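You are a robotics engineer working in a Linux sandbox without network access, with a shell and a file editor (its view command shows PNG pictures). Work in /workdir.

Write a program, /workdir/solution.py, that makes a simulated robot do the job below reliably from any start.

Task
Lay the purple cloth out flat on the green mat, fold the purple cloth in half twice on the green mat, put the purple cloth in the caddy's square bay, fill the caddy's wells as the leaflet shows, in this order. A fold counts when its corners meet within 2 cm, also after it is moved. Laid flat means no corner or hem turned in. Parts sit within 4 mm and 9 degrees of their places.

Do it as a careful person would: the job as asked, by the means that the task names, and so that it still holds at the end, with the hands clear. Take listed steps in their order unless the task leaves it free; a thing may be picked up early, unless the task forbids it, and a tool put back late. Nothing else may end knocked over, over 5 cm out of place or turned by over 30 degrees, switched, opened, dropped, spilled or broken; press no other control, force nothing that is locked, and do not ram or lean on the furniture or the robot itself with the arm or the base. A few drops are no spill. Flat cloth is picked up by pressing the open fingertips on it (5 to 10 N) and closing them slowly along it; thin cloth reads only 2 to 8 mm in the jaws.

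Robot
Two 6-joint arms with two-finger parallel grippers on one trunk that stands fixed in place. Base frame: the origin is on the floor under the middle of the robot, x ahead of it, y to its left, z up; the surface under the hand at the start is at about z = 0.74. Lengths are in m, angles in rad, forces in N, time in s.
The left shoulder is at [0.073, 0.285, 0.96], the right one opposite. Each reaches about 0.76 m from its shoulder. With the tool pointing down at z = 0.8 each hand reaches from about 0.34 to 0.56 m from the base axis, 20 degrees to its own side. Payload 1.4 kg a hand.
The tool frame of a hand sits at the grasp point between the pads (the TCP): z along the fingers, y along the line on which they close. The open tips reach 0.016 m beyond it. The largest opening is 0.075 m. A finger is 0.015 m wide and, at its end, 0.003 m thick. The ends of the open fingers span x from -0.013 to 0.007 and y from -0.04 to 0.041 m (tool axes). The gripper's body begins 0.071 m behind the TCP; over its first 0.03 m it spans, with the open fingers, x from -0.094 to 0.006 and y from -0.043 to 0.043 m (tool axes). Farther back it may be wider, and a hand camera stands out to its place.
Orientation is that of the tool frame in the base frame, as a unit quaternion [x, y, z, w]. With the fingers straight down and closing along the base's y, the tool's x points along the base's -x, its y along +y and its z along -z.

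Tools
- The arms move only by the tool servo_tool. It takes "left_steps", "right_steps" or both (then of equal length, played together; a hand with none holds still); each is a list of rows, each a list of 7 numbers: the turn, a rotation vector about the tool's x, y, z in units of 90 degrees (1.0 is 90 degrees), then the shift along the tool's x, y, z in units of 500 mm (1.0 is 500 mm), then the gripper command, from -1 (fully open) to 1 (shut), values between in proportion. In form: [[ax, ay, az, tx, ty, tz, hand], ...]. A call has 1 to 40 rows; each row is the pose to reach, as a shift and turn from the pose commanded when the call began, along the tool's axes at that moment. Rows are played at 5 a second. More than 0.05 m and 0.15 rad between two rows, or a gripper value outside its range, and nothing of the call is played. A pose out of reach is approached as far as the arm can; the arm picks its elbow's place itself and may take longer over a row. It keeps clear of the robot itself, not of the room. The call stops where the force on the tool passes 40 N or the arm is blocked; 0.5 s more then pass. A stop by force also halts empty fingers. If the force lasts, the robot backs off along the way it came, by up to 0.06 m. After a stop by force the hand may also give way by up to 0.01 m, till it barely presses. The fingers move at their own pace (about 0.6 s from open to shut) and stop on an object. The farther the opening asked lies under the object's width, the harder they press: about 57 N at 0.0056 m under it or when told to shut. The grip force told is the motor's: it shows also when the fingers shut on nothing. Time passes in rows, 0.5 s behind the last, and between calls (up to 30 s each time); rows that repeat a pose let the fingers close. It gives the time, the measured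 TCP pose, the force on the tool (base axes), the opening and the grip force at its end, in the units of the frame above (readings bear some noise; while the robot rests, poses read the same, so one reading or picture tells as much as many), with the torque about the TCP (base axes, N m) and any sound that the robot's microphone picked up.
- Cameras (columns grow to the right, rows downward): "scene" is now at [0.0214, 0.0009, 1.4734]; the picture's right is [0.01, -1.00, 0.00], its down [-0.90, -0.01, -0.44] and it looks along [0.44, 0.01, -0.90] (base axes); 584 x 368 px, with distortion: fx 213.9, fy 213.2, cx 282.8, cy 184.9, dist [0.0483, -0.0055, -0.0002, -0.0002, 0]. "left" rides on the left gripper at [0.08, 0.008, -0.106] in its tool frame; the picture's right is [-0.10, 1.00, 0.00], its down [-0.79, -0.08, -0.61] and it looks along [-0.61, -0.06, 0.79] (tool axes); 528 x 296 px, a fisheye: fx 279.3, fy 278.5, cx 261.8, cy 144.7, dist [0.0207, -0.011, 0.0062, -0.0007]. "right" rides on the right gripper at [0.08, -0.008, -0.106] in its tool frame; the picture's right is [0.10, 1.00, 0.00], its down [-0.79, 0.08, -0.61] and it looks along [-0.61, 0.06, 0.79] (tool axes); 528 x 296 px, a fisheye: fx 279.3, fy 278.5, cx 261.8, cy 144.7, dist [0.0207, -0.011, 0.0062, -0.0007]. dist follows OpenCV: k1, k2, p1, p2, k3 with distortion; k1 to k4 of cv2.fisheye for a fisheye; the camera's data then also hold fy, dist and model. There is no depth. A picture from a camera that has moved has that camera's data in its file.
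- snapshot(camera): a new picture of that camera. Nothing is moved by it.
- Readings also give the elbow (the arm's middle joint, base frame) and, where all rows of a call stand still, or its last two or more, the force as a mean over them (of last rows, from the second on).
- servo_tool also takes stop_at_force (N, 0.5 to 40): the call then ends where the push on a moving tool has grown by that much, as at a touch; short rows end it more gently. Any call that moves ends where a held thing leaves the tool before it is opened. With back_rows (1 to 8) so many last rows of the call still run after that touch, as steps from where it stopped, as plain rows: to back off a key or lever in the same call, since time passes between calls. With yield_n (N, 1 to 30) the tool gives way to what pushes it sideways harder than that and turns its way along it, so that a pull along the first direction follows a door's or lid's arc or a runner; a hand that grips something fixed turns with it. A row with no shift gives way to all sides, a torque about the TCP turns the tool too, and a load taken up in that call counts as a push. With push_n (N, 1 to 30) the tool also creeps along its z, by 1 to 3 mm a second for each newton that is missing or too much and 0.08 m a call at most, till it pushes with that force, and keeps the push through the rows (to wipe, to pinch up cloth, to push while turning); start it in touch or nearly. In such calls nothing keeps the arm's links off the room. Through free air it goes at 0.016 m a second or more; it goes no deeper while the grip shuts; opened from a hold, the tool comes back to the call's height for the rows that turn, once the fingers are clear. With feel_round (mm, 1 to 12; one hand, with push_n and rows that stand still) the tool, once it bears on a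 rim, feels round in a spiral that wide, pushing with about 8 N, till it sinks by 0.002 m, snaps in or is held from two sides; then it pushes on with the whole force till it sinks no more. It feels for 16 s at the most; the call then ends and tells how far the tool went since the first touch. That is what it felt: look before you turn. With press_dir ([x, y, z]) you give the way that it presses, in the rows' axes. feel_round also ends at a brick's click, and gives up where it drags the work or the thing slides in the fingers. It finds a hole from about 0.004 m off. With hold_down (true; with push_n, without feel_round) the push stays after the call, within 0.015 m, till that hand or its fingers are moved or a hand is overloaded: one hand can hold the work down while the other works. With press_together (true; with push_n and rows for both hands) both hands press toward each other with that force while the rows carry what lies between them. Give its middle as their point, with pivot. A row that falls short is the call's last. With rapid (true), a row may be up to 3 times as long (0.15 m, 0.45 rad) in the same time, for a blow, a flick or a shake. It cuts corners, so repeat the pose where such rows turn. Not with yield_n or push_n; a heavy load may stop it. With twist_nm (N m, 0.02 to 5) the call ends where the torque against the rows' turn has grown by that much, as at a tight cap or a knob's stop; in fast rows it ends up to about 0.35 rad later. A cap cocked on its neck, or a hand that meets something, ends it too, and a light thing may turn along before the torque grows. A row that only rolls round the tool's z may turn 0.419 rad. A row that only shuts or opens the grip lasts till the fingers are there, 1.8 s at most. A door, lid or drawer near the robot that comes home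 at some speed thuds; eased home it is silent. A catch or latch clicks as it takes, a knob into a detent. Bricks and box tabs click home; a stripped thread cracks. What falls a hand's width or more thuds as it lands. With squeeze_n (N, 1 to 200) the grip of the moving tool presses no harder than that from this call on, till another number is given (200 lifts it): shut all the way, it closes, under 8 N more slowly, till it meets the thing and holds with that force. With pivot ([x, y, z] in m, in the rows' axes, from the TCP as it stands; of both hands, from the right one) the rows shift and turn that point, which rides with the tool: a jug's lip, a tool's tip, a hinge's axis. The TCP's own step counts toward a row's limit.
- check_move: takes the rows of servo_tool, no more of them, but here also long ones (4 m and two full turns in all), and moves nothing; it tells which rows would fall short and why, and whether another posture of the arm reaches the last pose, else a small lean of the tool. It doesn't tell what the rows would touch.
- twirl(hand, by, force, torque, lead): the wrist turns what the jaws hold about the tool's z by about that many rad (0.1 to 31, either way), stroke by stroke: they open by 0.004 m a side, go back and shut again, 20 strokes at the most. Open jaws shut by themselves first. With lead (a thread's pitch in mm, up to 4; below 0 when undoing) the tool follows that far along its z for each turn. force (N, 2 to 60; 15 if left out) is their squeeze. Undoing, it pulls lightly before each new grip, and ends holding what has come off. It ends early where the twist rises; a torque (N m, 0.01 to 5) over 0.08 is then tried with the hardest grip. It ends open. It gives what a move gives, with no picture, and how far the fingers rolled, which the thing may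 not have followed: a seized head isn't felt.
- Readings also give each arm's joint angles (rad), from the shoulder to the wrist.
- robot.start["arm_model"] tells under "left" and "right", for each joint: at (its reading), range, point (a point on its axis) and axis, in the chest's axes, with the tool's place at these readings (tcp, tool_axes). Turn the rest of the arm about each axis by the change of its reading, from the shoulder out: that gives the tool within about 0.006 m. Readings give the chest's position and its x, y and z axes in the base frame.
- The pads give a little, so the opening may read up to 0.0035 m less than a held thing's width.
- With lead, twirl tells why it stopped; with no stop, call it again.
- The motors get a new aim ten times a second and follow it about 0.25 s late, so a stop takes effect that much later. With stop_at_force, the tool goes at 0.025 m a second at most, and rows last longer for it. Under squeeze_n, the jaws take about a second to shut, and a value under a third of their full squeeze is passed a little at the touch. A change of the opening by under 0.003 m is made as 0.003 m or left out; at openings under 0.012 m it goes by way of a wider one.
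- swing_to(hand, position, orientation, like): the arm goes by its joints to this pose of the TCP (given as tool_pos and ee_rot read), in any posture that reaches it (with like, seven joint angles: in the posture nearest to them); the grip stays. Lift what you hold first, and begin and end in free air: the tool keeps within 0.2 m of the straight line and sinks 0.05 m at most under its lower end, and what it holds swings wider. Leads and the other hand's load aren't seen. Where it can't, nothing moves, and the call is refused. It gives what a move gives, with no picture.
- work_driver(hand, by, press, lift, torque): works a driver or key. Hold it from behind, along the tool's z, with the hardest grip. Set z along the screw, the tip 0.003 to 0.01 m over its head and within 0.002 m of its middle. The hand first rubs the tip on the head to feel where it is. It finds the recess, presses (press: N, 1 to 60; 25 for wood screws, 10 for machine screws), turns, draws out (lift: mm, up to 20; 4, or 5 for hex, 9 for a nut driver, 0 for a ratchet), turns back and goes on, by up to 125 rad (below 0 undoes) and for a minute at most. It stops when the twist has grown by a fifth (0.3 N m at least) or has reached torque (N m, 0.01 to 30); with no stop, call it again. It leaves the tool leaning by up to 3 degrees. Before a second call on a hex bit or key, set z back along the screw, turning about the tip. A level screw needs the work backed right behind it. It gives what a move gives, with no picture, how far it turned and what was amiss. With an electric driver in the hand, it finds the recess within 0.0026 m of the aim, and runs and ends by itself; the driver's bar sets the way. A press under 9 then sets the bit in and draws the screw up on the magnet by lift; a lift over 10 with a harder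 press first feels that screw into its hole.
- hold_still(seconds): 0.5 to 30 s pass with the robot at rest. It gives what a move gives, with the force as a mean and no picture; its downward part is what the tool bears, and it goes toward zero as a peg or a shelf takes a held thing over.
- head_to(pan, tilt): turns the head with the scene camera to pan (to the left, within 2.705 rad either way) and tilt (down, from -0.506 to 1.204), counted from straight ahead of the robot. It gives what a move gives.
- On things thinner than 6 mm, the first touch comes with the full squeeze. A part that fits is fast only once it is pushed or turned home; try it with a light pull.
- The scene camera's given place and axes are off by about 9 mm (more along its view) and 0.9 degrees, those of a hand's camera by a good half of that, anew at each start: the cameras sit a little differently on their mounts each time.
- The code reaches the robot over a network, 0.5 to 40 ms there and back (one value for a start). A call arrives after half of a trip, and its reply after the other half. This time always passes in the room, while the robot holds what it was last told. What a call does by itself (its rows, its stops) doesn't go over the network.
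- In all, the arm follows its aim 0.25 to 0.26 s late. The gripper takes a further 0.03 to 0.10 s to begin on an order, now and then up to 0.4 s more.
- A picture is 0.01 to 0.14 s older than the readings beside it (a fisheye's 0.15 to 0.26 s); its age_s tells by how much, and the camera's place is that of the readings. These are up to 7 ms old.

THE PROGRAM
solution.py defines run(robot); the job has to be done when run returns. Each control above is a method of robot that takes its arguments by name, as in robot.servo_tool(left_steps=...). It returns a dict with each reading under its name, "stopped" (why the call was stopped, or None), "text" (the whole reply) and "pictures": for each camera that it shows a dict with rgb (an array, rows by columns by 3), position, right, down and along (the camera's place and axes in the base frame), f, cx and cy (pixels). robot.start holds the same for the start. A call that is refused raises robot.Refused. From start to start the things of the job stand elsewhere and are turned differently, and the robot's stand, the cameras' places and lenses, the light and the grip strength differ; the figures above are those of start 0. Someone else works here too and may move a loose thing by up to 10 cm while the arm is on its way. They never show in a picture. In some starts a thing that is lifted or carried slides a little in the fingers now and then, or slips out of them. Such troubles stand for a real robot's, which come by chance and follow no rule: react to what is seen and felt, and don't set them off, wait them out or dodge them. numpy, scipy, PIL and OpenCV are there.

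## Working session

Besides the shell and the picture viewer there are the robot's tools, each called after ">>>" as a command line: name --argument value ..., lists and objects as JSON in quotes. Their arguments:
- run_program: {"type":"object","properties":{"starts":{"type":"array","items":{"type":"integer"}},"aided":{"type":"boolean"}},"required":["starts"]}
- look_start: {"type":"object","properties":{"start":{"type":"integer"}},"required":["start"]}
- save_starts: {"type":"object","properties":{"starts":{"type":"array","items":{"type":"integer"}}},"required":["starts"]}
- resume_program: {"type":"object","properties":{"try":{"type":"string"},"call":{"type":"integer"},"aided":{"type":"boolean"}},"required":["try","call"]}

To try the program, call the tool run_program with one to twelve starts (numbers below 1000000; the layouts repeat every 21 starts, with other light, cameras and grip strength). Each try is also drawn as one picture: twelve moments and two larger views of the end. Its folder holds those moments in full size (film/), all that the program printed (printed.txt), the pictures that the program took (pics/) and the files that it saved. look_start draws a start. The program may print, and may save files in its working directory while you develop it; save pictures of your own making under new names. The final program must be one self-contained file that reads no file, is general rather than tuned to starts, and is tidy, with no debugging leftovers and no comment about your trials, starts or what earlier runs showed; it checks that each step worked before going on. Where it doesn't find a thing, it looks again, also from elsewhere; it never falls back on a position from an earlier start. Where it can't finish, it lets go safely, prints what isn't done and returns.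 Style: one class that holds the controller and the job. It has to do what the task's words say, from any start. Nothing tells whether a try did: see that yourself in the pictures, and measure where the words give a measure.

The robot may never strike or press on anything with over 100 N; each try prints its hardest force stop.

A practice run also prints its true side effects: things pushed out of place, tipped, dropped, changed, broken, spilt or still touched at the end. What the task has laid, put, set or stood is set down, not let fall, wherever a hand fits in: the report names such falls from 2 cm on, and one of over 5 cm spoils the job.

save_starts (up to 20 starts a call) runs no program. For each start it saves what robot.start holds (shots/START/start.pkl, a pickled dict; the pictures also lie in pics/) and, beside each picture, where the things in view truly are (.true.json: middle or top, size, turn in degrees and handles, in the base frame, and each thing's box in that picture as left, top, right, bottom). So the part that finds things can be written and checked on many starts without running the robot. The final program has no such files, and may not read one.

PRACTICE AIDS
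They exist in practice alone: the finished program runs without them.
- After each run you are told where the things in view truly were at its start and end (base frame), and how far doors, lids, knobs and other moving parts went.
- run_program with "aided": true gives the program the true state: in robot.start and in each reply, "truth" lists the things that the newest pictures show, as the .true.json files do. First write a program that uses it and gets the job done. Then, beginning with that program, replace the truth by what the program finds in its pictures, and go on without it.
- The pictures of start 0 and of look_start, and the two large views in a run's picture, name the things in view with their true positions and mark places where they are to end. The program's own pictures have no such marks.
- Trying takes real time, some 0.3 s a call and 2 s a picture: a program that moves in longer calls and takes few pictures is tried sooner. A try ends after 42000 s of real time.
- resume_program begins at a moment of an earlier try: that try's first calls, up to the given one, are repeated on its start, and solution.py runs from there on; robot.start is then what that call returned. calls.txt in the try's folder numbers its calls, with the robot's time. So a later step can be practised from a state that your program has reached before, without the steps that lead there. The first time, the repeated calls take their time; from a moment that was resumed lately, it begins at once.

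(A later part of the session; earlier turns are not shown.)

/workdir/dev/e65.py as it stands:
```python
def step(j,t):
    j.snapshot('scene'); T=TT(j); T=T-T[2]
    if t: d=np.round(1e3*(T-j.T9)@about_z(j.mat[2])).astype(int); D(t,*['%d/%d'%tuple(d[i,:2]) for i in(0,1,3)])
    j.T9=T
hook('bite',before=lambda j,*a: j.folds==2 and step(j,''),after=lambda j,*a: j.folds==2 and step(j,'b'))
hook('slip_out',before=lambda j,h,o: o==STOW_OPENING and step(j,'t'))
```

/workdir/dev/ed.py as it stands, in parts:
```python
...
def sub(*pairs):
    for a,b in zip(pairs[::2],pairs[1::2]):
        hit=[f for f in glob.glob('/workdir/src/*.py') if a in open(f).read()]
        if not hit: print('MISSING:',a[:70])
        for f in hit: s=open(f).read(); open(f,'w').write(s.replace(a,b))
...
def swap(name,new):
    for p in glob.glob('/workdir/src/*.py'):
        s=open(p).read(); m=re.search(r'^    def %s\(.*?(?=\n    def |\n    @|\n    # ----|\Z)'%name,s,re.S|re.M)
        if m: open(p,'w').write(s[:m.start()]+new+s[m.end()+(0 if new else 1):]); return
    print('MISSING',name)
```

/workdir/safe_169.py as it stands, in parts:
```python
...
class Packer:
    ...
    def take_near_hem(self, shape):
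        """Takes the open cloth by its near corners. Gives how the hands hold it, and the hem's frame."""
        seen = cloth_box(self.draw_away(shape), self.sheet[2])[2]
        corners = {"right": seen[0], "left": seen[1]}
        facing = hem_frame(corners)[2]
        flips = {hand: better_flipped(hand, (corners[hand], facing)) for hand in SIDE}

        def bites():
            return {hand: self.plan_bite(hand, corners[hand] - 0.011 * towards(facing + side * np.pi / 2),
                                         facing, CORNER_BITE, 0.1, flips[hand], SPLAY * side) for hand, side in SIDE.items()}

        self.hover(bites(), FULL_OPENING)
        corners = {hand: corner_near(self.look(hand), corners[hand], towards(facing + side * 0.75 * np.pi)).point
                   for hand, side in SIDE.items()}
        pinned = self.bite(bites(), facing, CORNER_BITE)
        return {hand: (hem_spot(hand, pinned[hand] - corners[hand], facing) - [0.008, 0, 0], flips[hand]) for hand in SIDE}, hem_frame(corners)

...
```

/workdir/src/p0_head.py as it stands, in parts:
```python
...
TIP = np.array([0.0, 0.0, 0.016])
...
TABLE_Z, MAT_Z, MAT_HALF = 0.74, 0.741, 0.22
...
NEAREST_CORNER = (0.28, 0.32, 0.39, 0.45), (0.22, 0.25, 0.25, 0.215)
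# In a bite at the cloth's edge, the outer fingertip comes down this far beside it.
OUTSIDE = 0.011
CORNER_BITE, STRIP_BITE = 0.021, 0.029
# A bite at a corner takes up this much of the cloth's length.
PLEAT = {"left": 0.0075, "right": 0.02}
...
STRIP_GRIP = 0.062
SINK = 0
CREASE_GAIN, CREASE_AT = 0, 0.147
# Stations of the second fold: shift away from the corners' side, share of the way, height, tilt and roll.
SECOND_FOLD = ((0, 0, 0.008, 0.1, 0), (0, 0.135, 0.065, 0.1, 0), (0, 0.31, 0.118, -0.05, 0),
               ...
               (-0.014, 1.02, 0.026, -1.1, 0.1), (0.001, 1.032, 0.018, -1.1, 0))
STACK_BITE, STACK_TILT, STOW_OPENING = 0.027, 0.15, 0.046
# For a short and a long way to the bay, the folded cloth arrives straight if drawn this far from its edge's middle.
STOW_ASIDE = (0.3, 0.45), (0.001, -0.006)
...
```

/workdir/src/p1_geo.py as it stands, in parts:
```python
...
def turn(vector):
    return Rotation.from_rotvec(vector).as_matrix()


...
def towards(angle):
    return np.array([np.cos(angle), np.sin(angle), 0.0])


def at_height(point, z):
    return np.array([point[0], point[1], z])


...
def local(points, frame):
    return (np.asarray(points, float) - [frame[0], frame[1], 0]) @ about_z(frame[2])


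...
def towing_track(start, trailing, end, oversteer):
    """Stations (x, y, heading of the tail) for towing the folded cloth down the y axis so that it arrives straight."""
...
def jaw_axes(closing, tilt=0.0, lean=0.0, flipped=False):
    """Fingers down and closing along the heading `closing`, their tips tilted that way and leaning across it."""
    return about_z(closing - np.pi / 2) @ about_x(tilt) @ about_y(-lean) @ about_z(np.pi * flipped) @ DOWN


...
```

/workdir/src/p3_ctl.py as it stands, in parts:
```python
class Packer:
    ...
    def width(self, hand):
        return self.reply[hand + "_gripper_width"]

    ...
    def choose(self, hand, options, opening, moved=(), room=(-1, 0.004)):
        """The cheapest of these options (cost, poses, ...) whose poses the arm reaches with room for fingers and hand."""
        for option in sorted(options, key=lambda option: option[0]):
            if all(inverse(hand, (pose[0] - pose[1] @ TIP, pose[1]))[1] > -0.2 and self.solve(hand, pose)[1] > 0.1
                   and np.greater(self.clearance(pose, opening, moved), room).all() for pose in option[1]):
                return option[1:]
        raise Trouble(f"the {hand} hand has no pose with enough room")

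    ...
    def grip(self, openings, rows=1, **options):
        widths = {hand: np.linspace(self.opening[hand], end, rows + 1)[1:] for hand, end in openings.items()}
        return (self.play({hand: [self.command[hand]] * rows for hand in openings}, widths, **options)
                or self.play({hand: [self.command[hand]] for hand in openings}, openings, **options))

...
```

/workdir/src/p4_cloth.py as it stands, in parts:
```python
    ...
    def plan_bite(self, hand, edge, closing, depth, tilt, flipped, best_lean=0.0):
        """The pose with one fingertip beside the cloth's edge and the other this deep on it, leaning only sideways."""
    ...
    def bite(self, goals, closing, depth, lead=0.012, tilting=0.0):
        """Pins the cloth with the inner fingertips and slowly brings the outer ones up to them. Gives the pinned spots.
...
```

```bash
cd /workdir && cat src/p4_cloth.py
```

```text
    # ---- Handling the cloth ------------------------------------------------------------
    def survey_cloth(self):
        """The cloth's outline as the head sees it with the hands out of the way."""
        self.park()
        for pan in (0.0, 0.5, -0.5):
            shape = cloth_shape(self.scene(pan), self.mat, np.arange(-0.36, 0.36, 0.002),
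                                np.arange(-0.72, 0.4, 0.002), CLOTH_Z)
            if shape is not None and shape.area > 0.005:
                return shape
        raise Trouble("the purple cloth is not to be seen")

    def hover(self, goals, opening, rise=0.06):
        """Brings the hands over their poses from above."""
        self.rise(*goals, z=0.86)
        self.swing({hand: self.reach(hand, at_height(tip, 0.9), axes) for hand, (tip, axes) in goals.items()},
                   dict.fromkeys(goals, opening))
        self.follow({hand: [(tip + rise * UP, axes)] for hand, (tip, axes) in goals.items()}, adapt=True)

    def touch_down(self, goals, force, clear):
        """Lines the fingertips up `clear` over their poses, and sets them down with this force."""
        above = {hand: (tip + clear * UP, axes) for hand, (tip, axes) in goals.items()}
        self.follow({hand: [pose] for hand, pose in above.items()}, 0.012)
        self.settle({hand: pose[0] for hand, pose in above.items()}, 0.002)
        self.follow({hand: [pose] for hand, pose in goals.items()}, 0.01)
        if force:
            self.press(goals, force)

    def plan_bite(self, hand, edge, closing, depth, tilt, flipped, best_lean=0.0):
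        """The pose with one fingertip beside the cloth's edge and the other this deep on it, leaning only sideways."""
        options = []
        for lean, swivel in product(np.arange(-0.8, 0.96, 0.05), (0, 0.15, -0.15, 0.3, -0.3)):
            axes = jaw_axes(closing + swivel, tilt, lean, flipped)
            inner = at_height(edge + depth * towards(closing), MAT_Z + 0.005 * abs(axes[2, 0]) + np.tan(tilt) * (depth + OUTSIDE) / 2)
            options.append((abs(lean - best_lean) + 1.5 * abs(swivel), [(inner - (depth + OUTSIDE) / 2 * towards(closing + swivel), axes)]))
        return self.choose(hand, options, (depth + OUTSIDE) / np.cos(tilt))[0][0]

    def bite(self, goals, closing, depth, lead=0.012, tilting=0.0):
        """Pins the cloth with the inner fingertips and slowly brings the outer ones up to them. Gives the pinned spots.

        The soft arms are led into the cloth by `lead`, so that the outer fingertips slide and the inner ones stay.
        `tilting` keeps the outer fingertips down against the give of the wrists.
        """
        self.grip(dict.fromkeys(goals, depth + OUTSIDE))
        self.touch_down(goals, 7.0, 0.018)
        pinned = {}
        for _ in range(3):
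            shares = np.r_[np.linspace(0, 1, 2 + int(max(map(self.width, goals)) / 0.007)), 1]
            commands = {}
            for hand in goals:
                tip, axes = self.pose(hand)
                slide = self.width(hand) / 2 * axes[:, 1] * np.sign(axes[:, 1] @ towards(closing))
                pinned.setdefault(hand, tip + slide)
                point, axes, _ = forward(hand, self.command[hand])
                tilted = turn(tilting * towards(closing - np.pi / 2)) @ axes
                point = point + (axes - tilted) @ TIP + lead * towards(closing)
                commands[hand] = [inverse(hand, (point + share * slide * [1, 1, SINK], tilted))[0] for share in shares]
            if self.play(commands, {hand: self.width(hand) * (1 - shares) for hand in goals}, squeeze_n=20):
                break
            self.opening.update({hand: self.width(hand) for hand in goals})
            self.press(goals)
        self.grip(dict.fromkeys(goals, 0.0), squeeze_n=200)
        return pinned

    def left_behind(self, hand, edge, closing, depth):
        """Whether a layer of the cloth still lies on the mat between `edge` and this depth."""
        view = self.look(hand)
        pixels = project(view, grid((*edge[:2], closing), np.linspace(depth / 2, depth, 8), np.linspace(-0.008, 0.008, 5), CLOTH_Z))
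        return (sample(view.purple, pixels) * (1 - sample(view.hidden, pixels, 1))).mean() > 0.4

    def holds_cloth(self, hand):
        return self.opening[hand] == 0 and self.width(hand) > 0.0008

    def carry(self, routes, step=0.02):
        done = self.follow(routes, step, adapt=True)
        if not all(self.holds_cloth(hand) for hand in routes):
            raise Trouble("the cloth slipped out of the fingers")
        if not done and any(np.linalg.norm(self.pose(hand)[0] - route[-1][0]) > 0.04 for hand, route in routes.items()):
            raise Trouble("an arm was held up while it carried the cloth")

    def put_down_cloth(self):
        """Lays whatever the hands still hold of the cloth out on the mat and lets go."""
        holding = [hand for hand in SIDE if self.holds_cloth(hand)]
        empty = [hand for hand in SIDE if hand not in holding]
        if empty:
            self.grip({hand: max(0.03, self.opening[hand]) for hand in empty})
            self.park(*empty)
        if holding:
            routes = {}
            for hand in holding:
                tip, axes = self.pose(hand)
                y = 0.12 * SIDE[hand] * (len(holding) - 1)
                stops = [[0.1, y, tip[2]], [-0.12, y, 0.765]] if tip[2] > 0.82 else [local(at_height(tip, 0.76), self.sheet)]
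                routes[hand] = [(place(stop, self.sheet), axes) for stop in stops]
            self.follow(routes, 0.02, adapt=True)
            self.grip({hand: 0.03 for hand in holding}, 3)
            self.park(*holding)

    @contextmanager
    def handling_cloth(self):
        """Frees the hands if the step within fails, so that another can be tried."""
        try:
            yield
        except Trouble as trouble:
            print(f"Trying again, as {trouble}.")
            self.put_down_cloth()

    # ---- Laying the cloth flat ---------------------------------------------------------
    def touchdown(self, sheet):
        """The farthest place (x and y in `sheet`) from which the hands can start to draw the hanging cloth down."""
        spots = np.array(list(product(np.arange(0, 0.221, 0.005), (0, -0.02, -0.04, 0.02, 0.04), [0])))
        fine = local(place(spots, sheet), self.mat)[:, 0] < np.where(spots[:, 1] < 0, 0.19, 0.235)
        for hand, side in SIDE.items():
            fine &= np.linalg.norm((place(spots + [0.018, 0.138 * side, 0], sheet) - arm_base(hand))[:, :2], axis=1) < 0.775
        return spots[np.argmax(fine + np.minimum(spots[:, 0], 0.19) + 0.1 * spots[:, 0] - 0.3 * np.abs(spots[:, 1])), :2]

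    def best_place(self, half, strains):
        """The frame on the mat, for a cloth of these half sides, at which the strains that it gives are least."""
        frames = [np.r_[place([x, y, 0], self.mat)[:2], self.mat[2] + yaw]
                  for x, y, yaw in product(np.linspace(-0.11, 0.11, 21), np.linspace(-0.055, 0.055, 11), np.linspace(-0.3, 0.3, 7))
                  if (np.abs(about_z(yaw)[:2, :2]) @ half + np.abs([x, y])).max() < MAT_HALF - 0.0145]
        return min(frames, key=lambda frame: np.sum(np.maximum(strains(frame), 0) ** 2) + 0.05 * np.sum((frame - self.mat) ** 2))

    def sheet_strains(self, frame):
        """What makes it hard for the arms to lay the open cloth here, and to take it up again."""
        near = {hand: place([-0.15, 0.15 * side, 0], frame) for hand, side in SIDE.items()}
        run_up, aside = self.touchdown(frame)
        return [0.21 - run_up, 8 * (0.17 - run_up), 0.5 * abs(aside), distance("right", near["right"]) - 0.48,
                *(weight * (least - point[0]) for point in near.values() for weight, least in ((0.4, 0.3), (8, 0.2)))]

    def strip_strains(self, frame):
        """What makes it hard for the arms to lay the cloth here in the first fold, and to fold it again."""
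        start = place([[-STRIP_START, -0.15, 0], [-STRIP_START, 0.15, 0]], frame)
        return [10 * (0.195 - start[:, 0].min()), 5 * (-0.24 - local(start, self.mat)[:, 0].min()),
                2 * (distance("left", place([0, -0.14, 0], frame)) - 0.43), distance("right", place([0, -0.14, 0], frame)) - 0.55]

    def lies_open(self, shape):
        """Whether the cloth lies in one layer, with its near hem stretched out."""
        seen = cloth_box(shape, self.sheet[2])[2]
        return shape.area > 0.82 * CLOTH_SIDE ** 2 and np.linalg.norm(seen[1] - seen[0]) > 0.9 * CLOTH_SIDE

    def lies_flat(self, shape):
        corners = cloth_box(shape, self.sheet[2])[2]
        sides = np.linalg.norm(corners - np.roll(corners, 1, 0), axis=1)
        diagonals = np.linalg.norm(corners[:2] - corners[2:], axis=1) / np.sqrt(2)
        # A corner under the robot's shoulder plate is seen cut off.
        least = 0.915 if corners[:, 0].min() > 0.195 else 0.88
        return (min(*sides, *diagonals) > least * CLOTH_SIDE and shape.area > 0.9 * CLOTH_SIDE ** 2
                and np.abs(local(corners, self.mat)[:, :2]).max() < MAT_HALF)

    def draw_away(self, shape):
        """Pulls the open cloth by a far corner till the near one is clear of the robot's body. Gives its outline."""
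        for _ in range(2):
            sheet, _, seen = cloth_box(shape, self.sheet[2])
            side, near, far = min((1, seen[1], seen[2]), (-1, seen[0], seen[3]), key=lambda entry: entry[1][0])
            lacking = np.interp(abs(near[1]), *NEAREST_CORNER) - near[0]
            if lacking < 0:
                break
            edge, closing = far + 0.012 * unit(near - far), sheet[2] - side * np.pi / 2
            hand, shift = min(SIDE, key=lambda hand: distance(hand, edge)), min(lacking + 0.035, 0.085) * towards(sheet[2] - 0.1 * side)
            goal = {hand: self.plan_bite(hand, edge, closing, CORNER_BITE, 0.1, better_flipped(hand, (edge, closing)))}
            self.hover(goal, FULL_OPENING)
            pinned, axes = self.bite(goal, closing, CORNER_BITE)[hand], goal[hand][1]
            self.carry({hand: [(pinned + 0.015 * UP, axes), (pinned + 0.008 * UP + shift, axes)]}, 0.012)
            self.grip({hand: 0.025}, 2)
            shape = self.survey_cloth()
        return shape

    def choose_hem(self, shape):
        """The corners, for the right and the left hand, that most likely end one free hem."""
        options = []
        for pair in combinations(shape.corners, 2):
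            right, left = sorted(pair, key=lambda corner: corner.point @ towards(self.mat[2] + 2.0))
            length = np.linalg.norm(right.point - left.point)
            if abs(length / CLOTH_SIDE - 0.96) < 0.1 and max(distance("right", right.point), distance("left", left.point)) < 0.72:
                shadow = hem_shadow(shape.view, right.point, left.point)
                height = RAISED_Z if shadow > 0.28 else CLOTH_Z
                options.append((shadow - 2 * (right.share + left.share),
                                {"right": corner_at(right, height), "left": corner_at(left, height)}))
        if not options:
            raise Trouble("no free hem of the cloth is to be seen")
        return max(options, key=lambda option: option[0])[1]

    def inspect_corner(self, hand, corner):
        """The corner as the hand sees it from over the cloth, where it stands out against the table."""
        sight = towards(heading(corner.point - corner.eye)) + 0.7 * corner.outward
        roll = np.clip(wrap(heading(sight) - bearing(hand, corner.point)), -1.4, 1.4)
        self.rise(hand)
        self.swing({hand: self.viewpoint(hand, corner.point, 0.24, roll)}, {hand: FULL_OPENING})
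        return corner_near(self.look(hand), corner.point, corner.outward).point

    def plan_scoop(self, hand, point, inward, flipped):
        """The fingertips' way for slipping one finger under a raised corner."""
        options = []
        for swivel, tilt, lean, flip in product((0, -0.25, -0.5, 0.25), (0.7, 0.55, 0.85, 1.0), np.arange(-0.6, 0.61, 0.15), (0, 1)):
            way, end = towards(inward + swivel), point + (0.025 - 0.008 * abs(lean)) * towards(inward) + 0.01 * abs(lean) * UP
            axes = jaw_axes(inward + swivel, tilt, lean, flip)
            middle = 0.015 * axes[:, 1] * np.sign(axes[:, 1] @ way)
            poses = [(end - back * way + lift * UP + middle, axes) for back, lift in
                     ((0.036, 0.012), (0.036, -0.01), (0.008, -0.01), (0.006, 0.001))]
            room = self.clearance(poses[1], 0.03)[1]
            options.append((np.hypot(swivel, tilt - 0.7) + 2.5 * abs(lean) + 60 * max(0.015 - room, 0) + (flip != flipped), poses, flip))
        return self.choose(hand, options, 0.03, room=(-1, 0.002))

    def plan_nip(self, hand, tip, closing, flipped):
        """The most upright pose in which the hand can come down on `tip`."""
        options = []
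        for swivel, lean, aside, flip in product((0, 0.2, -0.2, 0.4, -0.4), np.arange(0, 1.1, 0.05), (0, 0.5, -0.5, 1, -1), (0, 1)):
            axes = turn(lean * towards(bearing(hand, tip) + aside - np.pi / 2)) @ jaw_axes(closing + swivel, 0, 0, flip)
            options.append((abs(swivel) + lean + abs(axes[2, 1]) + 0.3 * (flip != flipped), [(tip, axes), (tip + 0.05 * UP, axes)], flip))
        return self.choose(hand, options, 0.04)

    def scoop_corner(self, hand, poses):
        """Slips one finger under a corner that lies on other layers, higher or lower till the jaws hold that layer alone."""
        self.hover({hand: poses[0]}, 0.03, rise=0.03)
        self.look(hand)
        lift = 0
        for _ in range(3):
            self.follow({hand: poses[:1]}, 0.012)
            self.settle({hand: poses[0][0]}, 0.002)
            self.follow({hand: [(tip + lift * UP, axes) for tip, axes in poses[1:]]}, 0.006)
            self.grip({hand: 0.0}, 4, squeeze_n=200)
            if self.holds_cloth(hand) and self.width(hand) < 0.004:
                return
            lift += 0.005 if self.holds_cloth(hand) else -0.004
            self.grip({hand: 0.03}, 3)
        self.follow({hand: poses[:1]}, 0.012)

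    def nip_corner(self, hand, pose, raised):
        """Takes a corner from above, with the fingers centred on the cloth's tip if that stands up."""
        tip, axes = pose
        self.hover({hand: pose}, 0.042)
        view, offsets = self.look(hand), np.outer(np.arange(-0.03, 0.031, 0.001), unit(axes[:, 1] * [1, 1, 0]))
        across = sample(view.purple, project(view, tip + 0.01 * UP + offsets))
        if across.sum() < 6:
            raise Trouble("a corner of the cloth is not where it was expected")
        tip = tip + raised * across @ offsets / across.sum()
        self.touch_down({hand: (tip, axes)}, 0 if raised else 7.0, 0.028)
        self.grip({hand: 0.0}, 4, squeeze_n=200)

    def take_corner(self, hand, corner, facing):
        """Takes hold of a hem's corner. Gives the fingertips' offset from it, their spot on the hem and the hand's flip."""
        inward, closing, drawn_in = {"left": (-1.2, 0.2, 0.024), "right": (0.7, 0.5, -0.01)}[hand]
< truncated lines 244-265 >
...rry(routes)
        return {hand: route[-1][0] for hand, route in routes.items()}

    def make_room(self, pivot):
        """Leans the left hand, and swings its corner about the hem's other end, till the right arm can pass."""
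        tip, axes = self.pose("left")
        line = towards(bearing("right", pivot))
        share = np.clip((0.21 - (tip - pivot) @ np.cross(UP, line)) / 0.08, 0, 1)
        if share > 0.2:
            goal = at_height(pivot + about_z(-0.16 * share) @ (tip - pivot) * 0.98, tip[2] + 0.03)
            self.carry({"left": [(tip + 0.025 * UP, axes), (goal, turn(-0.4 * share * line) @ axes)]})

    def take_free_hem(self, hem):
        """Takes the crumpled cloth by the ends of one hem. Gives how the hands hold it, and the hem's frame."""
        facing, hold, corners = heading(hem["left"].point - hem["right"].point) - np.pi / 2, {}, {}
        for hand in SIDE:
            offset, *hold[hand] = self.take_corner(hand, hem[hand], facing)
            if hand == "left":
                self.make_room(hem["right"].point)
            corners[hand] = self.pose(hand)[0] - offset
        return hold, hem_frame(corners)

    def take_near_hem(self, shape):
        """Takes the open cloth by its near corners. Gives how the hands hold it, and the hem's frame."""
        seen = cloth_box(self.draw_away(shape), self.sheet[2])[2]
        corners = {"right": seen[0], "left": seen[1]}
        facing = hem_frame(corners)[2]
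        flips = {hand: better_flipped(hand, (corners[hand], facing)) for hand in SIDE}

        def bites():
            return {hand: self.plan_bite(hand, corners[hand] - 0.011 * towards(facing + side * np.pi / 2),
                                         facing, CORNER_BITE, 0.1, flips[hand], BITE_LEAN[hand]) for hand, side in SIDE.items()}

        self.hover(bites(), FULL_OPENING)
        corners = {hand: corner_near(self.look(hand), corners[hand], towards(facing + side * 0.75 * np.pi)).point
                   for hand, side in SIDE.items()}
        pinned = self.bite(bites(), facing, CORNER_BITE, 0.005)
        if not all(self.holds_cloth(hand) and self.width(hand) < 0.01 for hand in SIDE):
            raise Trouble("a corner of the cloth was missed or bunched up")
        spots = {hand: hem_spot(hand, pinned[hand] - corners[hand], facing) * [0, 1, 0] + [PLEAT[hand], 0, 0] for hand in SIDE}
        return {hand: (spots[hand], flips[hand]) for hand in SIDE}, hem_frame(corners)

    def spread(self, hold, start):
        """Lifts the cloth by one hem till it hangs open, and draws it down onto the mat."""
        sheet = self.sheet
        start[2] = sheet[2] + wrap(start[2] - sheet[2])
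        for gone, turned, z, tilt in ((0.15, 0.15, 0.86, 0.1), (0.5, 0.55, 0.97, 0.4), (1, 1, 1.07, 0.4)):
            self.carry_hem(hold, start + (sheet - start) * [gone, gone, turned], [(0, z, tilt)], 0.005)
        run_up, aside = self.touchdown(sheet)
        self.carry_hem(hold, sheet, [(run_up, 1.045, 0.8, aside)])
        self.reply = self.robot.hold_still(seconds=1.0)
        righting = np.interp(place([-0.15, -0.15, 0], sheet)[0], (0.26, 0.3), (0.6, 0.4))
        tips = self.carry_hem(hold, sheet, [(run_up - share * (run_up + 0.146), z, 0.8 - righting * share, aside * max(1 - share / 0.8, 0))
                                            for share, z in ((0.3, 0.995), (0.57, 0.94), (0.79, 0.87), (0.92, 0.81), (1, 0.753))])
        self.settle({hand: tip + 0.008 * SIDE[hand] * towards(sheet[2] + np.pi / 2) for hand, tip in tips.items()}, 0.003, 1)
        self.grip({hand: 0.03 for hand in SIDE}, 3)

    # ---- Folding and stowing -----------------------------------------------------------
    def fold_first(self, hold, start):
        """Lifts the near hem, lays the hanging cloth down from its other hem and brings the hems together."""
        strip = self.best_place([0.085, 0.155], self.strip_strains)
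        frame = np.r_[place([-STRIP_START, 0, 0], strip)[:2], strip[2]]
        self.carry_hem(hold, start, [(0, 0.8, 0.3)], 0.003)
        self.carry_hem(hold, frame, [(0.11, 1.05, 0.3), (0, 1.045, 0.3)])
        self.reply = self.robot.hold_still(seconds=1.0)
        self.carry_hem(hold, frame, [(0.115, 0.99, 0.2), (0.225, 0.935, 0.2), (0.235, 0.89, 0.2), (0.17, 0.86, 0.3)])
        hem = hem_frame({hand: outer_corner(self.look(hand), place([0.06, 0.15 * side, CLOTH_Z], frame), frame[2], side)
                         for hand, side in SIDE.items()})
        # The upper layer is laid to the left by half of what it gains as the inner one of the next fold.
        hold = {hand: (spot + [0, 0.0105, 0], flipped) for hand, (spot, flipped) in hold.items()}
        stations = (0.165, 0.875, 0.25), (0.115, 0.848, 0.3), (0.068, 0.818, 0.4), (0.025, 0.778, 0.4), (0, 0.758, 0.4)
        self.settle(self.carry_hem(hold, hem, stations), 0.002, 2)
        self.grip({hand: 0.025 for hand in SIDE}, 2)
        self.folds = 1

    def bite_strip(self, hand, shape):
        """Takes both layers at the strip's right end. Gives the bitten edge, the pinned spot, the near corners and the flip."""
        strip, _, seen = cloth_box(shape, self.mat[2])
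        closing, ends = strip[2] + np.pi / 2, {}
        flipped = better_flipped(hand, ((seen[0] + seen[3]) / 2, closing), ((seen[1] + seen[2]) / 2, closing))
        for end, corner in (("left", seen[1]), ("right", seen[0])):
            self.hover({hand: (corner - 0.005 * towards(strip[2]), jaw_axes(closing, 0, 0, flipped))}, FULL_OPENING, rise=0.08)
            ends[end] = outer_corner(self.look(hand), at_height(corner, STRIP_Z), strip[2], SIDE[end])
        closing = heading(ends["left"] - ends["right"])
        edge = at_height(ends["right"] + STRIP_GRIP * towards(closing - np.pi / 2), CLOTH_Z)
        self.follow({hand: [(edge + 0.05 * UP, jaw_axes(closing, 0.1, 0, flipped))]}, adapt=True)
        edge = edge_near(self.look(hand), edge, closing)
        pose = self.plan_bite(hand, edge, closing, STRIP_BITE, 0.12, flipped)
        return edge, self.bite({hand: pose}, closing, STRIP_BITE, 0.021, 0.1)[hand], ends, flipped

    def tow_strip(self, hand, raised, end, move):
        """Draws the strip along by its raised end. Gives the frame of its other end, moved as that is seen to move."""
        (tip, axes), outlines = raised, []
        taut = tip - 0.066 * towards(end[2] + np.pi / 2) - 0.045 * UP
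        for moved, route in ((0, []), (move, [(taut, axes), (taut + move, axes)])):
            self.carry({hand: route + [(tip + moved, about_z(0.3) @ axes)]}, 0.015)
            outlines.append(cloth_near(self.look(hand), place([0.075, -0.03, STRIP_Z], end) + moved, 0.13).edge)
        before = local(outlines[0], end)
        before = before[before[:, 1] > -0.06]
        return least_squares(lambda frame: cdist(place(before, frame), outlines[1]).min(1), end + move,
                             loss="soft_l1", f_scale=0.001, x_scale=[0.01, 0.01, 0.1]).x

    def plan_strip_move(self, strip):
        """The move along itself that brings the strip's middle as near to the right arm as it needs it."""
        crease = place([[0, 0, 0], [0.08, 0, 0], [0.16, 0, 0]], strip)
        moves = [length * towards(strip[2] - np.pi / 2) for length in np.arange(0.04, 0.25, 0.005)]
        moves = [move for move in moves if (local(crease + move, self.mat)[:, :2] + MAT_HALF > [0.022, 0.018]).all()]
        return min([np.zeros(3)] + moves, key=lambda move: max(distance("right", crease[1] + move), 0.54) + 0.3 * np.linalg.norm(move))

    def shortfall(self, end, surplus):
        """How much farther the strip's raised end has to go, as told by the place where the fold has begun to form."""
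        crease = edge_near(self.scene(), place([0.03, -0.16, STACK_Z], end), end[2] + np.pi / 2)
        self.crease = -local(crease, end)[1]
        return np.clip(CREASE_GAIN * (self.crease - CREASE_AT - 0.5 * surplus), -0.008, 0.01)

    def fold_second(self, shape):
        """Lays the strip's right end over onto its left end, where the right hand will reach the fold."""
        hand = "left"
        edge, start, ends, flipped = self.bite_strip(hand, shape)
        strip = hem_frame(ends)
        end = np.r_[ends["left"][:2], strip[2]]
        # The strip is as much longer than the cloth as its layers are out of step.
        surplus = np.clip(np.linalg.norm(ends["left"] - ends["right"]) - CLOTH_SIDE, 0, 0.014)
        first, span = local(start, end), 0.0023 - 0.8 * surplus - 2 * local(start, strip)[1]

        def route():
            # It ends sideways with the near side raised, which draws the drooping corners out to their full length.
            return [(place(first + [aside, share * span, height], end),
                     turn(roll * towards(end[2] + np.pi / 2)) @ jaw_axes(end[2] + np.pi / 2, tilt, 0, flipped))
                    for aside, share, height, tilt, roll in SECOND_FOLD]

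        self.lift_layers(hand, route()[:3], edge, strip[2] + np.pi / 2, 0.024)
        move = self.plan_strip_move(strip)
        if move.any():
            end = self.tow_strip(hand, route()[2], end, move)
        self.folds = 2
        self.carry({hand: route()[3:6]})
        span += self.shortfall(end, surplus)
        self.carry({hand: route()[6:]})
        self.settle({hand: route()[-1][0]}, 0.002, 2)
        self.slip_out(hand, 0.03)

    def slip_out(self, hand, opening):
        """Lets go of the cloth and draws the fingers back along themselves."""
        self.grip({hand: opening}, 3)
        tip, axes = self.pose(hand)
        self.follow({hand: [(tip - 0.04 * axes[:, 2], axes)]}, 0.015, adapt=True)

    def lift_layers(self, hand, route, edge, closing, depth):
        """Lifts the pinched layers along `route`, and lays them back if one of them stays on the mat."""
        self.carry({hand: route[1:]})
        if self.left_behind(hand, edge, closing, depth):
            self.carry({hand: route[-2::-1]})
            self.grip({hand: 0.03}, 3)
            raise Trouble("the fingers missed a layer of the cloth")

    def plan_towing(self, hand, middle, closing, depth=STACK_BITE):
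        """The pose in which the hand takes the folded cloth's edge near its middle, and a route that keeps that edge level."""
        bay = np.r_[place(at_height(BAY_MIDDLE, 0), self.caddy)[:2], self.caddy[2]]
        aside = np.interp(local(middle, bay)[1], *STOW_ASIDE)
        if hand == "left":
            end, oversteer, heights = [-0.07, 0.225, 0], 0, ((0.225, 0.26), (0.76, 0.768))
        else:
            end, oversteer = [0, -0.054, 0], 0.5 * (distance(hand, bay) < 0.6)
            heights = (-0.055, -0.025, 0.03, 0.13, 0.255), (0.77, 0.8, 0.822, 0.825, 0.772)
        lean = np.interp(max(distance(hand, middle), distance(hand, place(end, bay))), (0.45, 0.61), (0, 0.55))
        flipped = better_flipped(hand, (middle, closing), (place(end, bay), bay[2] + np.pi / 2))
        edge, goal = middle + aside * towards(closing - np.pi / 2), np.add(end, [aside, 0, 0])
        pose = self.plan_bite(hand, edge, closing, depth, STACK_TILT, flipped, lean)
        square = about_z(-closing - wrap(heading(pose[1][:, 1]) - closing, np.pi)) @ pose[1]
        grips = [(abs(roll) + tilt + 25 * lift, lift, about_x(roll) @ about_y(tilt) @ square)
                 for roll, tilt, lift in product(np.arange(-0.8, 0.81, 0.04), (-0.1, 0.05, 0.2, 0.35), (0, 0.006, 0.012, 0.018))]
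        return pose, [self.choose(hand, [(cost, [(place([x, y, np.interp(y, *heights) + lift], bay), about_z(bay[2] + trailing) @ axes)])
                                         for cost, lift, axes in grips], STOW_OPENING, room=(-1, 0.008))[0][0]
                      for x, y, trailing in towing_track(local(edge + depth * towards(closing), bay), closing - bay[2], goal, oversteer)]

    def stow(self, shape):
        """Draws the folded cloth by its closed edge into the bay, or first to where the right hand reaches it."""
        stack, size, _ = cloth_box(shape, self.mat[2])
        edge = place([0, -size[1] / 2, STACK_Z], stack)
        hand = "left"
        with suppress(Trouble):
            self.plan_towing("right", edge, stack[2] + np.pi / 2)
            hand = "right"
        self.swing({hand: self.viewpoint(hand, edge, 0.28)}, {hand: FULL_OPENING})
        seen = cloth_box(cloth_near(self.look(hand), at_height(stack, STACK_Z), 0.15), stack[2])[2]
        edge, closing = (seen[0] + seen[3]) / 2, heading(seen[3] - seen[0]) + np.pi / 2
        depth = STACK_BITE
        for tries_left in (2, 1, 0):
            self.hover({hand: self.plan_towing(hand, edge, closing, depth)[0]}, FULL_OPENING)
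            pose, route = self.plan_towing(hand, edge_near(self.look(hand), edge, closing), closing, depth)
            pinned = self.bite({hand: pose}, closing, depth, 0.018)[hand]
            # Jaws that hold fewer or more than the four layers would draw them apart.
            if 0.0058 < self.width(hand) < 0.0105 or not tries_left:
                break
            depth += 0.005 * np.sign(0.008 - self.width(hand))
            self.slip_out(hand, 0.03)
        self.carry({hand: [(at_height(pinned, 0.765), pose[1])] + route}, 0.015)
        self.settle({hand: route[-1][0]}, 0.003, 1)
        self.slip_out(hand, STOW_OPENING)

    def looks_folded(self, shape):
        """Whether the outline is that of the cloth after the folds that were made."""
        size = cloth_box(shape, self.mat[2])[1]
        return (self.folds > 0 and np.abs(size - [0.165, 0.3 if self.folds == 1 else 0.165]).max() < 0.035
                and shape.area > (0.9 - 0.1 * self.folds) * size.prod())

    def lies_in_bay(self, shape):
        return np.abs(local(shape.middle, self.caddy)[:2] - BAY_MIDDLE).max() < 0.03

    def lay_flat(self):
        """Spreads the cloth till it is seen to lie flat on the mat. Gives its outline."""
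        for _ in range(7):
            shape = self.survey_cloth()
            if self.lies_flat(shape):
                return shape
            with self.handling_cloth():
                self.spread(*self.take_near_hem(shape) if self.lies_open(shape) else self.take_free_hem(self.choose_hem(shape)))
        raise Trouble("the cloth could not be laid flat")

    def pack_cloth(self):
        """Lays, folds and stows the cloth, each time going on from the state in which it is seen."""
        shape = self.lay_flat()
        for _ in range(10):
            if self.folds == 2 and self.lies_in_bay(shape):
                return
            if not self.looks_folded(shape):
                self.folds = 0
                if not self.lies_open(shape):
                    shape = self.lay_flat()
            with self.handling_cloth():
                if self.folds == 0:
                    self.fold_first(*self.take_near_hem(shape))
                elif self.folds == 1:
                    self.fold_second(shape)
                else:
                    self.stow(shape)
            shape = self.survey_cloth()
        raise Trouble("the cloth could not be folded and stowed")
```

```bash
cd /workdir && sed -n 240,268p src/p4_cloth.py; cat dev/ed.py; cat d4.sh; cat dev/half.py dev/full.py dev/e60.py dev/e86.py
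```

```text
    def take_corner(self, hand, corner, facing):
        """Takes hold of a hem's corner. Gives the fingertips' offset from it, their spot on the hem and the hand's flip."""
        inward, closing, drawn_in = {"left": (-1.2, 0.2, 0.024), "right": (0.7, 0.5, -0.01)}[hand]
        point = self.inspect_corner(hand, corner)
        raised = point[2] > CLOTH_Z + 0.005
        flipped = better_flipped(hand, (point, facing + closing), (place([-0.13, 0.14 * SIDE[hand], 0], self.sheet), self.sheet[2]))
        if raised and hand == "right":
            with suppress(Trouble):
                poses, flipped = self.plan_scoop(hand, point, facing + closing, flipped)
                self.scoop_corner(hand, poses)
                offset = self.pose(hand)[0] - point
        if not self.holds_cloth(hand):
            offset = (0.012 if raised else 0.017) * towards(facing + inward)
            tip = at_height(point + offset, RAISED_Z - 0.016 if raised else MAT_Z)
            poses, flipped = self.plan_nip(hand, tip, facing + closing, flipped)
            self.nip_corner(hand, poses[0], raised)
        if not self.holds_cloth(hand):
            raise Trouble(f"the {hand} hand missed its corner of the cloth")
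        return offset, hem_spot(hand, offset + drawn_in * towards(facing), facing), flipped

    def carry_hem(self, hold, frame, stations, slack=-0.001):
        """Carries the hem's middle through stations: x and z in `frame`, the hands' tilt, and y if it is not 0."""
        routes = {hand: [(place([x, sum(y) - slack * SIDE[hand], z] + spot, frame), jaw_axes(frame[2], tilt, SPLAY * SIDE[hand], flipped))
                         for x, z, tilt, *y in stations] for hand, (spot, flipped) in hold.items()}
        self.carry(routes)
        return {hand: route[-1][0] for hand, route in routes.items()}

    def make_room(self, pivot):
import glob
def sub(*pairs):
    for a,b in zip(pairs[::2],pairs[1::2]):
        hit=[f for f in glob.glob('/workdir/src/*.py') if a in open(f).read()]
        if not hit: print('MISSING:',a[:70])
        for f in hit: s=open(f).read(); open(f,'w').write(s.replace(a,b))
def cut(a,z,b):
    hit=[f for f in glob.glob('/workdir/src/*.py') if a in open(f).read()]
    assert len(hit)==1,(a,hit); s=open(hit[0]).read(); i=s.index(a); k=s.index(z,i+1) if z else len(s)
    open(hit[0],'w').write(s[:i]+b+s[k:])
import re
def swap(name,new):
    for p in glob.glob('/workdir/src/*.py'):
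        s=open(p).read(); m=re.search(r'^    def %s\(.*?(?=\n    def |\n    @|\n    # ----|\Z)'%name,s,re.S|re.M)
        if m: open(p,'w').write(s[:m.start()]+new+s[m.end()+(0 if new else 1):]); return
    print('MISSING',name)
#!/bin/bash
cd /workdir; python3 - "$@" <<'Q'
import sys,glob,os,re
for d in sorted(glob.glob('runs/%s_start*'%sys.argv[1])):
    L=[l.strip() for l in open(d+'/dbg.txt').read().replace('the ','').split('\n') if l.strip() and not re.match(r'cad|WRONG|MARK|[ns]\d|w\d\.\d/\d\.\d$|@\d+ open 1.0 s\d+$|tow|[lr]-?\d\.\d$',l)]
    print(d.split('start')[1]+'L%d'%(int(d.split('start')[1])%21),';'.join(L)[:int(sys.argv[2]) if len(sys.argv)>2 else 900])
Q
date +%T
FULL=False
FULL=True
hook('plan_towing',after=lambda j,r,h,*a: setattr(j,'pt',h[0]+'%.1f'%r[0][1][2,0]))
hook('stow',after=lambda j,r,*a: D(j.pt))
_g=Packer.grip
def g2(j,o,*a,**k):
    r=_g(j,o,*a,**k); n=traceback.extract_stack()[-2].name
    if n in('scoop_corner','nip_corner') and 0 in o.values(): D(n[0]+'%.1f'%(1e3*j.width(list(o)[0])))
    return r
Packer.grip=g2
hook('bite',after=lambda j,r,g,*a,**k: D('w'+'/'.join('%.1f'%(1e3*j.width(h)) for h in g)))
def experiment(j):
    if j.reply['t']>1:
        V=nextv(); globals().update(V.get('G',{})); back(j,*V['at']); j.folds=V.get('folds',j.folds); lf=j.lay_flat; j.lay_flat=lambda: (setattr(j,'lay_flat',lf),j.survey_cloth())[1]
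    else: begin(j)
    j.pack_cloth(); D("C"+ii(local(TT(j)[2],j.caddy)[:2]-BAY_MIDDLE),j.robot.truth["purple cloth"]["top_z"])
    if FULL: D('PARTS'); mark(j,'parts'); j.fill_wells(); j.survey_cloth()
def _sf(j,r,end,sur):
    j.e86=end; keep(j,j.last86,'Xk5'); T=1e3*local(TT(j),end)
    D('K c5=%.1f sur=%.1f fix=%.1f tip=%.1f/%.1f'%(1e3*j.crease,1e3*sur,1e3*r,*(1e3*local(j.pose('left')[0]-MAT_Z*UP,end)[1:])),'B%.0f C%.0f'%(T[1,1],T[2,1]))
hook('shortfall',after=_sf)
_scn=Packer.scene
def scn(j,*a):
    v=_scn(j,*a); Packer.last86=v; return v
Packer.scene=scn
def _so(j,h,o):
    if h=='left' and o==.03 and hasattr(j,'e86'):
        D('K tip=%.1f/%.1f'%(*(1e3*local(j.pose('left')[0]-MAT_Z*UP,j.e86)[1:]),)); del j.e86
hook('slip_out',before=_so)
```

```bash
cd /workdir && cp -r src src_216 && python3 - <<'Q'
import sys; sys.path.insert(0,'dev')
from ed import *
sub('''# In a bite at the cloth's edge, the outer fingertip comes down this far beside it.
OUTSIDE = 0.011
CORNER_BITE, STRIP_BITE = 0.021, 0.029
''','''# In a bite at the cloth's edge, one fingertip comes down `depth` inside it and the other `outside` beside it.
# The soft arm is led into the cloth by `lead`, so that the outer fingertip slides and the inner one stays.
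# The hand starts with `tilt`, and adds `tilting` to keep the outer fingertip down against the give of the wrist.
Bite = namedtuple("Bite", "depth outside tilt lead tilting")
CORNER_BITE = Bite(0.021, 0.011, 0.1, 0.005, 0)
STRIP_BITE = Bite(0.029, 0.011, 0.12, 0.021, 0.1)
STACK_BITE = Bite(0.027, 0.022, 0.15, 0.018, 0.13)
''',
'SINK = 0\nCREASE_GAIN, CREASE_AT = 0, 0.147\n','CREASE_GAIN, CREASE_AT = 0.7, 0.152\n',
'STACK_BITE, STACK_TILT, STOW_OPENING = 0.027, 0.15, 0.046\n','STOW_OPENING = 0.046\n',
'[1, 1, SINK]','[1, 1, 0]')
swap('plan_bite','''    def plan_bite(self, hand, edge, closing, bite, flipped, best_lean=0.0):
        """The pose with one fingertip beside the cloth's edge and the other on the cloth, leaning only sideways."""
        options, span = [], bite.depth + bite.outside
        for lean, swivel in product(np.arange(-0.8, 0.96, 0.05), (0, 0.15, -0.15, 0.3, -0.3)):
            axes = jaw_axes(closing + swivel, bite.tilt, lean, flipped)
            inner = at_height(edge + bite.depth * towards(closing), MAT_Z + 0.005 * abs(axes[2, 0]) + np.tan(bite.tilt) * span / 2)
            options.append((abs(lean - best_lean) + 1.5 * abs(swivel), [(inner - span / 2 * towards(closing + swivel), axes)]))
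        return self.choose(hand, options, span / np.cos(bite.tilt))[0][0]
''')
sub('''    def bite(self, goals, closing, depth, lead=0.012, tilting=0.0):
        """Pins the cloth with the inner fingertips and slowly brings the outer ones up to them. Gives the pinned spots.

        The soft arms are led into the cloth by `lead`, so that the outer fingertips slide and the inner ones stay.
        `tilting` keeps the outer fingertips down against the give of the wrists.
        """
        self.grip(dict.fromkeys(goals, depth + OUTSIDE))
''','''    def bite(self, goals, closing, bite):
        """Pins the cloth with the inner fingertips and slowly brings the outer ones up to them. Gives the pinned spots."""
        self.grip(dict.fromkeys(goals, bite.depth + bite.outside))
''','turn(tilting * towards','turn(bite.tilting * towards','@ TIP + lead * towards','@ TIP + bite.lead * towards',
'CORNER_BITE, 0.1, better_flipped','CORNER_BITE, better_flipped','facing, CORNER_BITE, 0.1, flips','facing, CORNER_BITE, flips',
'facing, CORNER_BITE, 0.005)','facing, CORNER_BITE)','STRIP_BITE, 0.12, flipped','STRIP_BITE, flipped','STRIP_BITE, 0.021, 0.1)','STRIP_BITE)',
'self.bite(goal, closing, CORNER_BITE)[hand]','self.bite(goal, closing, CORNER_BITE._replace(lead=0.012))[hand]',
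'def plan_towing(self, hand, middle, closing, depth=STACK_BITE)','def plan_towing(self, hand, middle, closing, bite)',
'self.plan_bite(hand, edge, closing, depth, STACK_TILT, flipped, lean)','self.plan_bite(hand, edge, closing, bite, flipped, lean)',
'towing_track(local(edge + depth * towards','towing_track(local(edge + bite.depth * towards',
'self.plan_towing("right", edge, stack[2] + np.pi / 2)','self.plan_towing("right", edge, stack[2] + np.pi / 2, STACK_BITE)',
'''        depth = STACK_BITE
''','''        bite = STACK_BITE
''','self.plan_towing(hand, edge, closing, depth)[0]','self.plan_towing(hand, edge, closing, bite)[0]',
'edge, closing), closing, depth)\n','edge, closing), closing, bite)\n','self.bite({hand: pose}, closing, depth, 0.018)','self.bite({hand: pose}, closing, bite)',
'depth += 0.005 * np.sign(0.008 - self.width(hand))','bite = bite._replace(depth=bite.depth + 0.005 * np.sign(0.008 - self.width(hand)))',
'0.0023 - 0.8 * surplus','-0.0025 - 0.55 * surplus',
'CREASE_GAIN * (self.crease - CREASE_AT - 0.5 * surplus)','CREASE_GAIN * (self.crease - CREASE_AT)')
Q
grep -n "OUTSIDE\|STACK_TILT\|\bdepth\b" src/*.py dev/cl.py dev/pa.py dev/ca.py dev/e65.py dev/devtools.py | cut -c1-170; cat dev/t122.py; cat dev/cl.py | head -80
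```

```text
src/p0_head.py:79:# In a bite at the cloth's edge, one fingertip comes down `depth` inside it and the other `outside` beside it.
src/p0_head.py:82:Bite = namedtuple("Bite", "depth outside tilt lead tilting")
src/p3_ctl.py:166:                    depth = np.clip(0.0015 * (force - push), 0.003, 0.008)
src/p3_ctl.py:167:                    commands[hand] = [inverse(hand, (point - depth * UP, axes))[0]]
src/p4_cloth.py:31:        options, span = [], bite.depth + bite.outside
src/p4_cloth.py:34:            inner = at_height(edge + bite.depth * towards(closing), MAT_Z + 0.005 * abs(axes[2, 0]) + np.tan(bite.tilt) * span / 2)
src/p4_cloth.py:40:        self.grip(dict.fromkeys(goals, bite.depth + bite.outside))
src/p4_cloth.py:61:    def left_behind(self, hand, edge, closing, depth):
src/p4_cloth.py:62:        """Whether a layer of the cloth still lies on the mat between `edge` and this depth."""
src/p4_cloth.py:64:        pixels = project(view, grid((*edge[:2], closing), np.linspace(depth / 2, depth, 8), np.linspace(-0.008, 0.008, 5), CLOTH_Z))
src/p4_cloth.py:409:    def lift_layers(self, hand, route, edge, closing, depth):
src/p4_cloth.py:412:        if self.left_behind(hand, edge, closing, depth):
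src/p4_cloth.py:435:                      for x, y, trailing in towing_track(local(edge + bite.depth * towards(closing), bay), closing - bay[2], goal, oversteer)]
src/p4_cloth.py:456:            bite = bite._replace(depth=bite.depth + 0.005 * np.sign(0.008 - self.width(hand)))
import glob,re,sys,numpy as np
np.set_printoptions(precision=2,suppress=True,linewidth=200)
runs=sys.argv[1].split(','); X=[]
for i,r in enumerate(runs):
  for d in sorted(glob.glob('/workdir/runs/%s_*/dbg.txt'%r)):
    t=open(d).read(); k=re.findall(r'w(\S+)\n(?:tow.*\n)?K c5=(\S+) sur=(\S+) fix=(\S+)',t); m=re.findall(r'^@\d+ A(\S+)/(\S+) B(\S+)/(\S+) D(\S+)/(\S+) M(\d+)',t,re.M)
    if len(k)==1 and m: X.append([i,*map(float,k[0]),*map(float,m[0])])
X=np.array(X); y=(X[:,6]+X[:,10]-X[:,8])/2-X[:,4]; E=np.eye(len(runs))[X[:,0].astype(int)]
for n,F in(('none',E),('c,sur',np.c_[X[:,2]-150,X[:,3],E]),('c,sur,w',np.c_[X[:,2]-150,X[:,3],X[:,1]-7,E])):
    b=np.linalg.lstsq(F,y,rcond=None)[0]; print(n,b,'%.2f'%(y-F@b).std())
import glob
def M(j,x,y,z=.742): return place([x,y,z],j.mat)
def mm(j,P): return np.round(local(P,j.mat)*1e3).astype(int).tolist()
def rep(j,h,tag=''):
    R=j.pose(h)[1]
    D(tag,h,'tip',mm(j,j.pose(h)[0]),'w %.1f'%(1e3*j.width(h)),'F',j.reply[h+'_force'],'y_z %.2f x_z %.2f'%(R[2,1],R[2,0]),'n',j.robot.n)
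def variant(): return eval(open('/workdir/dev/variant.txt').read())
def back(j,run,tag):
    restore(j,f'/workdir/runs/{run}/state_{tag}.pkl')
    for e in pickle.load(open(f'/workdir/runs/{run}/log.pkl','rb')): j.robot.truth.update({t['name']:t for t in e['truth'] or [] if 'cloth' not in t['name'] and t['name'] not in j.robot.truth})
def tc(j,tag):
    c=j.robot.truth['purple cloth']; P=np.round(local(c['own_corners'],true_mat(j))*1e3).astype(int)
    D(tag,P.tolist(),'open',c['lies_open'],'top',c['top_z']); return P
def hook(name,before=None,after=None):
    f=getattr(Packer,name)
    def g(j,*a,**k):
        if before: before(j,*a,**k)
        r=f(j,*a,**k)
        if after: after(j,r,*a,**k)
        return r
    setattr(Packer,name,g)
def who(): return [f.name for f in traceback.extract_stack() if f.name not in('g','<lambda>','who','look','scene','<dictcomp>','<listcomp>')][-1]
hook('look',after=lambda j,v,h,*a,**k: keep(j,v,who()+' '+h[0]+str(j.robot.n)))
hook('scene',after=lambda j,v,*a,**k: keep(j,v,'scene'+str(j.robot.n)))
def nextv():
    V=variant(); n=int(open('/workdir/dev/count.txt').read()); open('/workdir/dev/count.txt','w').write(str(n+1)); D(V[n%len(V)].get('n',n)); return V[n%len(V)]
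def gaps(j,tag):
    c=j.robot.truth['purple cloth']; P=np.round(local(c['own_corners'],true_mat(j))*1e3).astype(int)[:,:2]
    if tag=='f1': D(tag,'A-D',*(P[0]-P[3]),'B-C',*(P[1]-P[2]),'top',c['top_z'])
    else: D(tag,'C',*P[2],'A',*(P[0]-P[2]),'B',*(P[1]-P[2]),'D',*(P[3]-P[2]),'MAX',round(cdist(P,P).max()),'top',c['top_z'])
```

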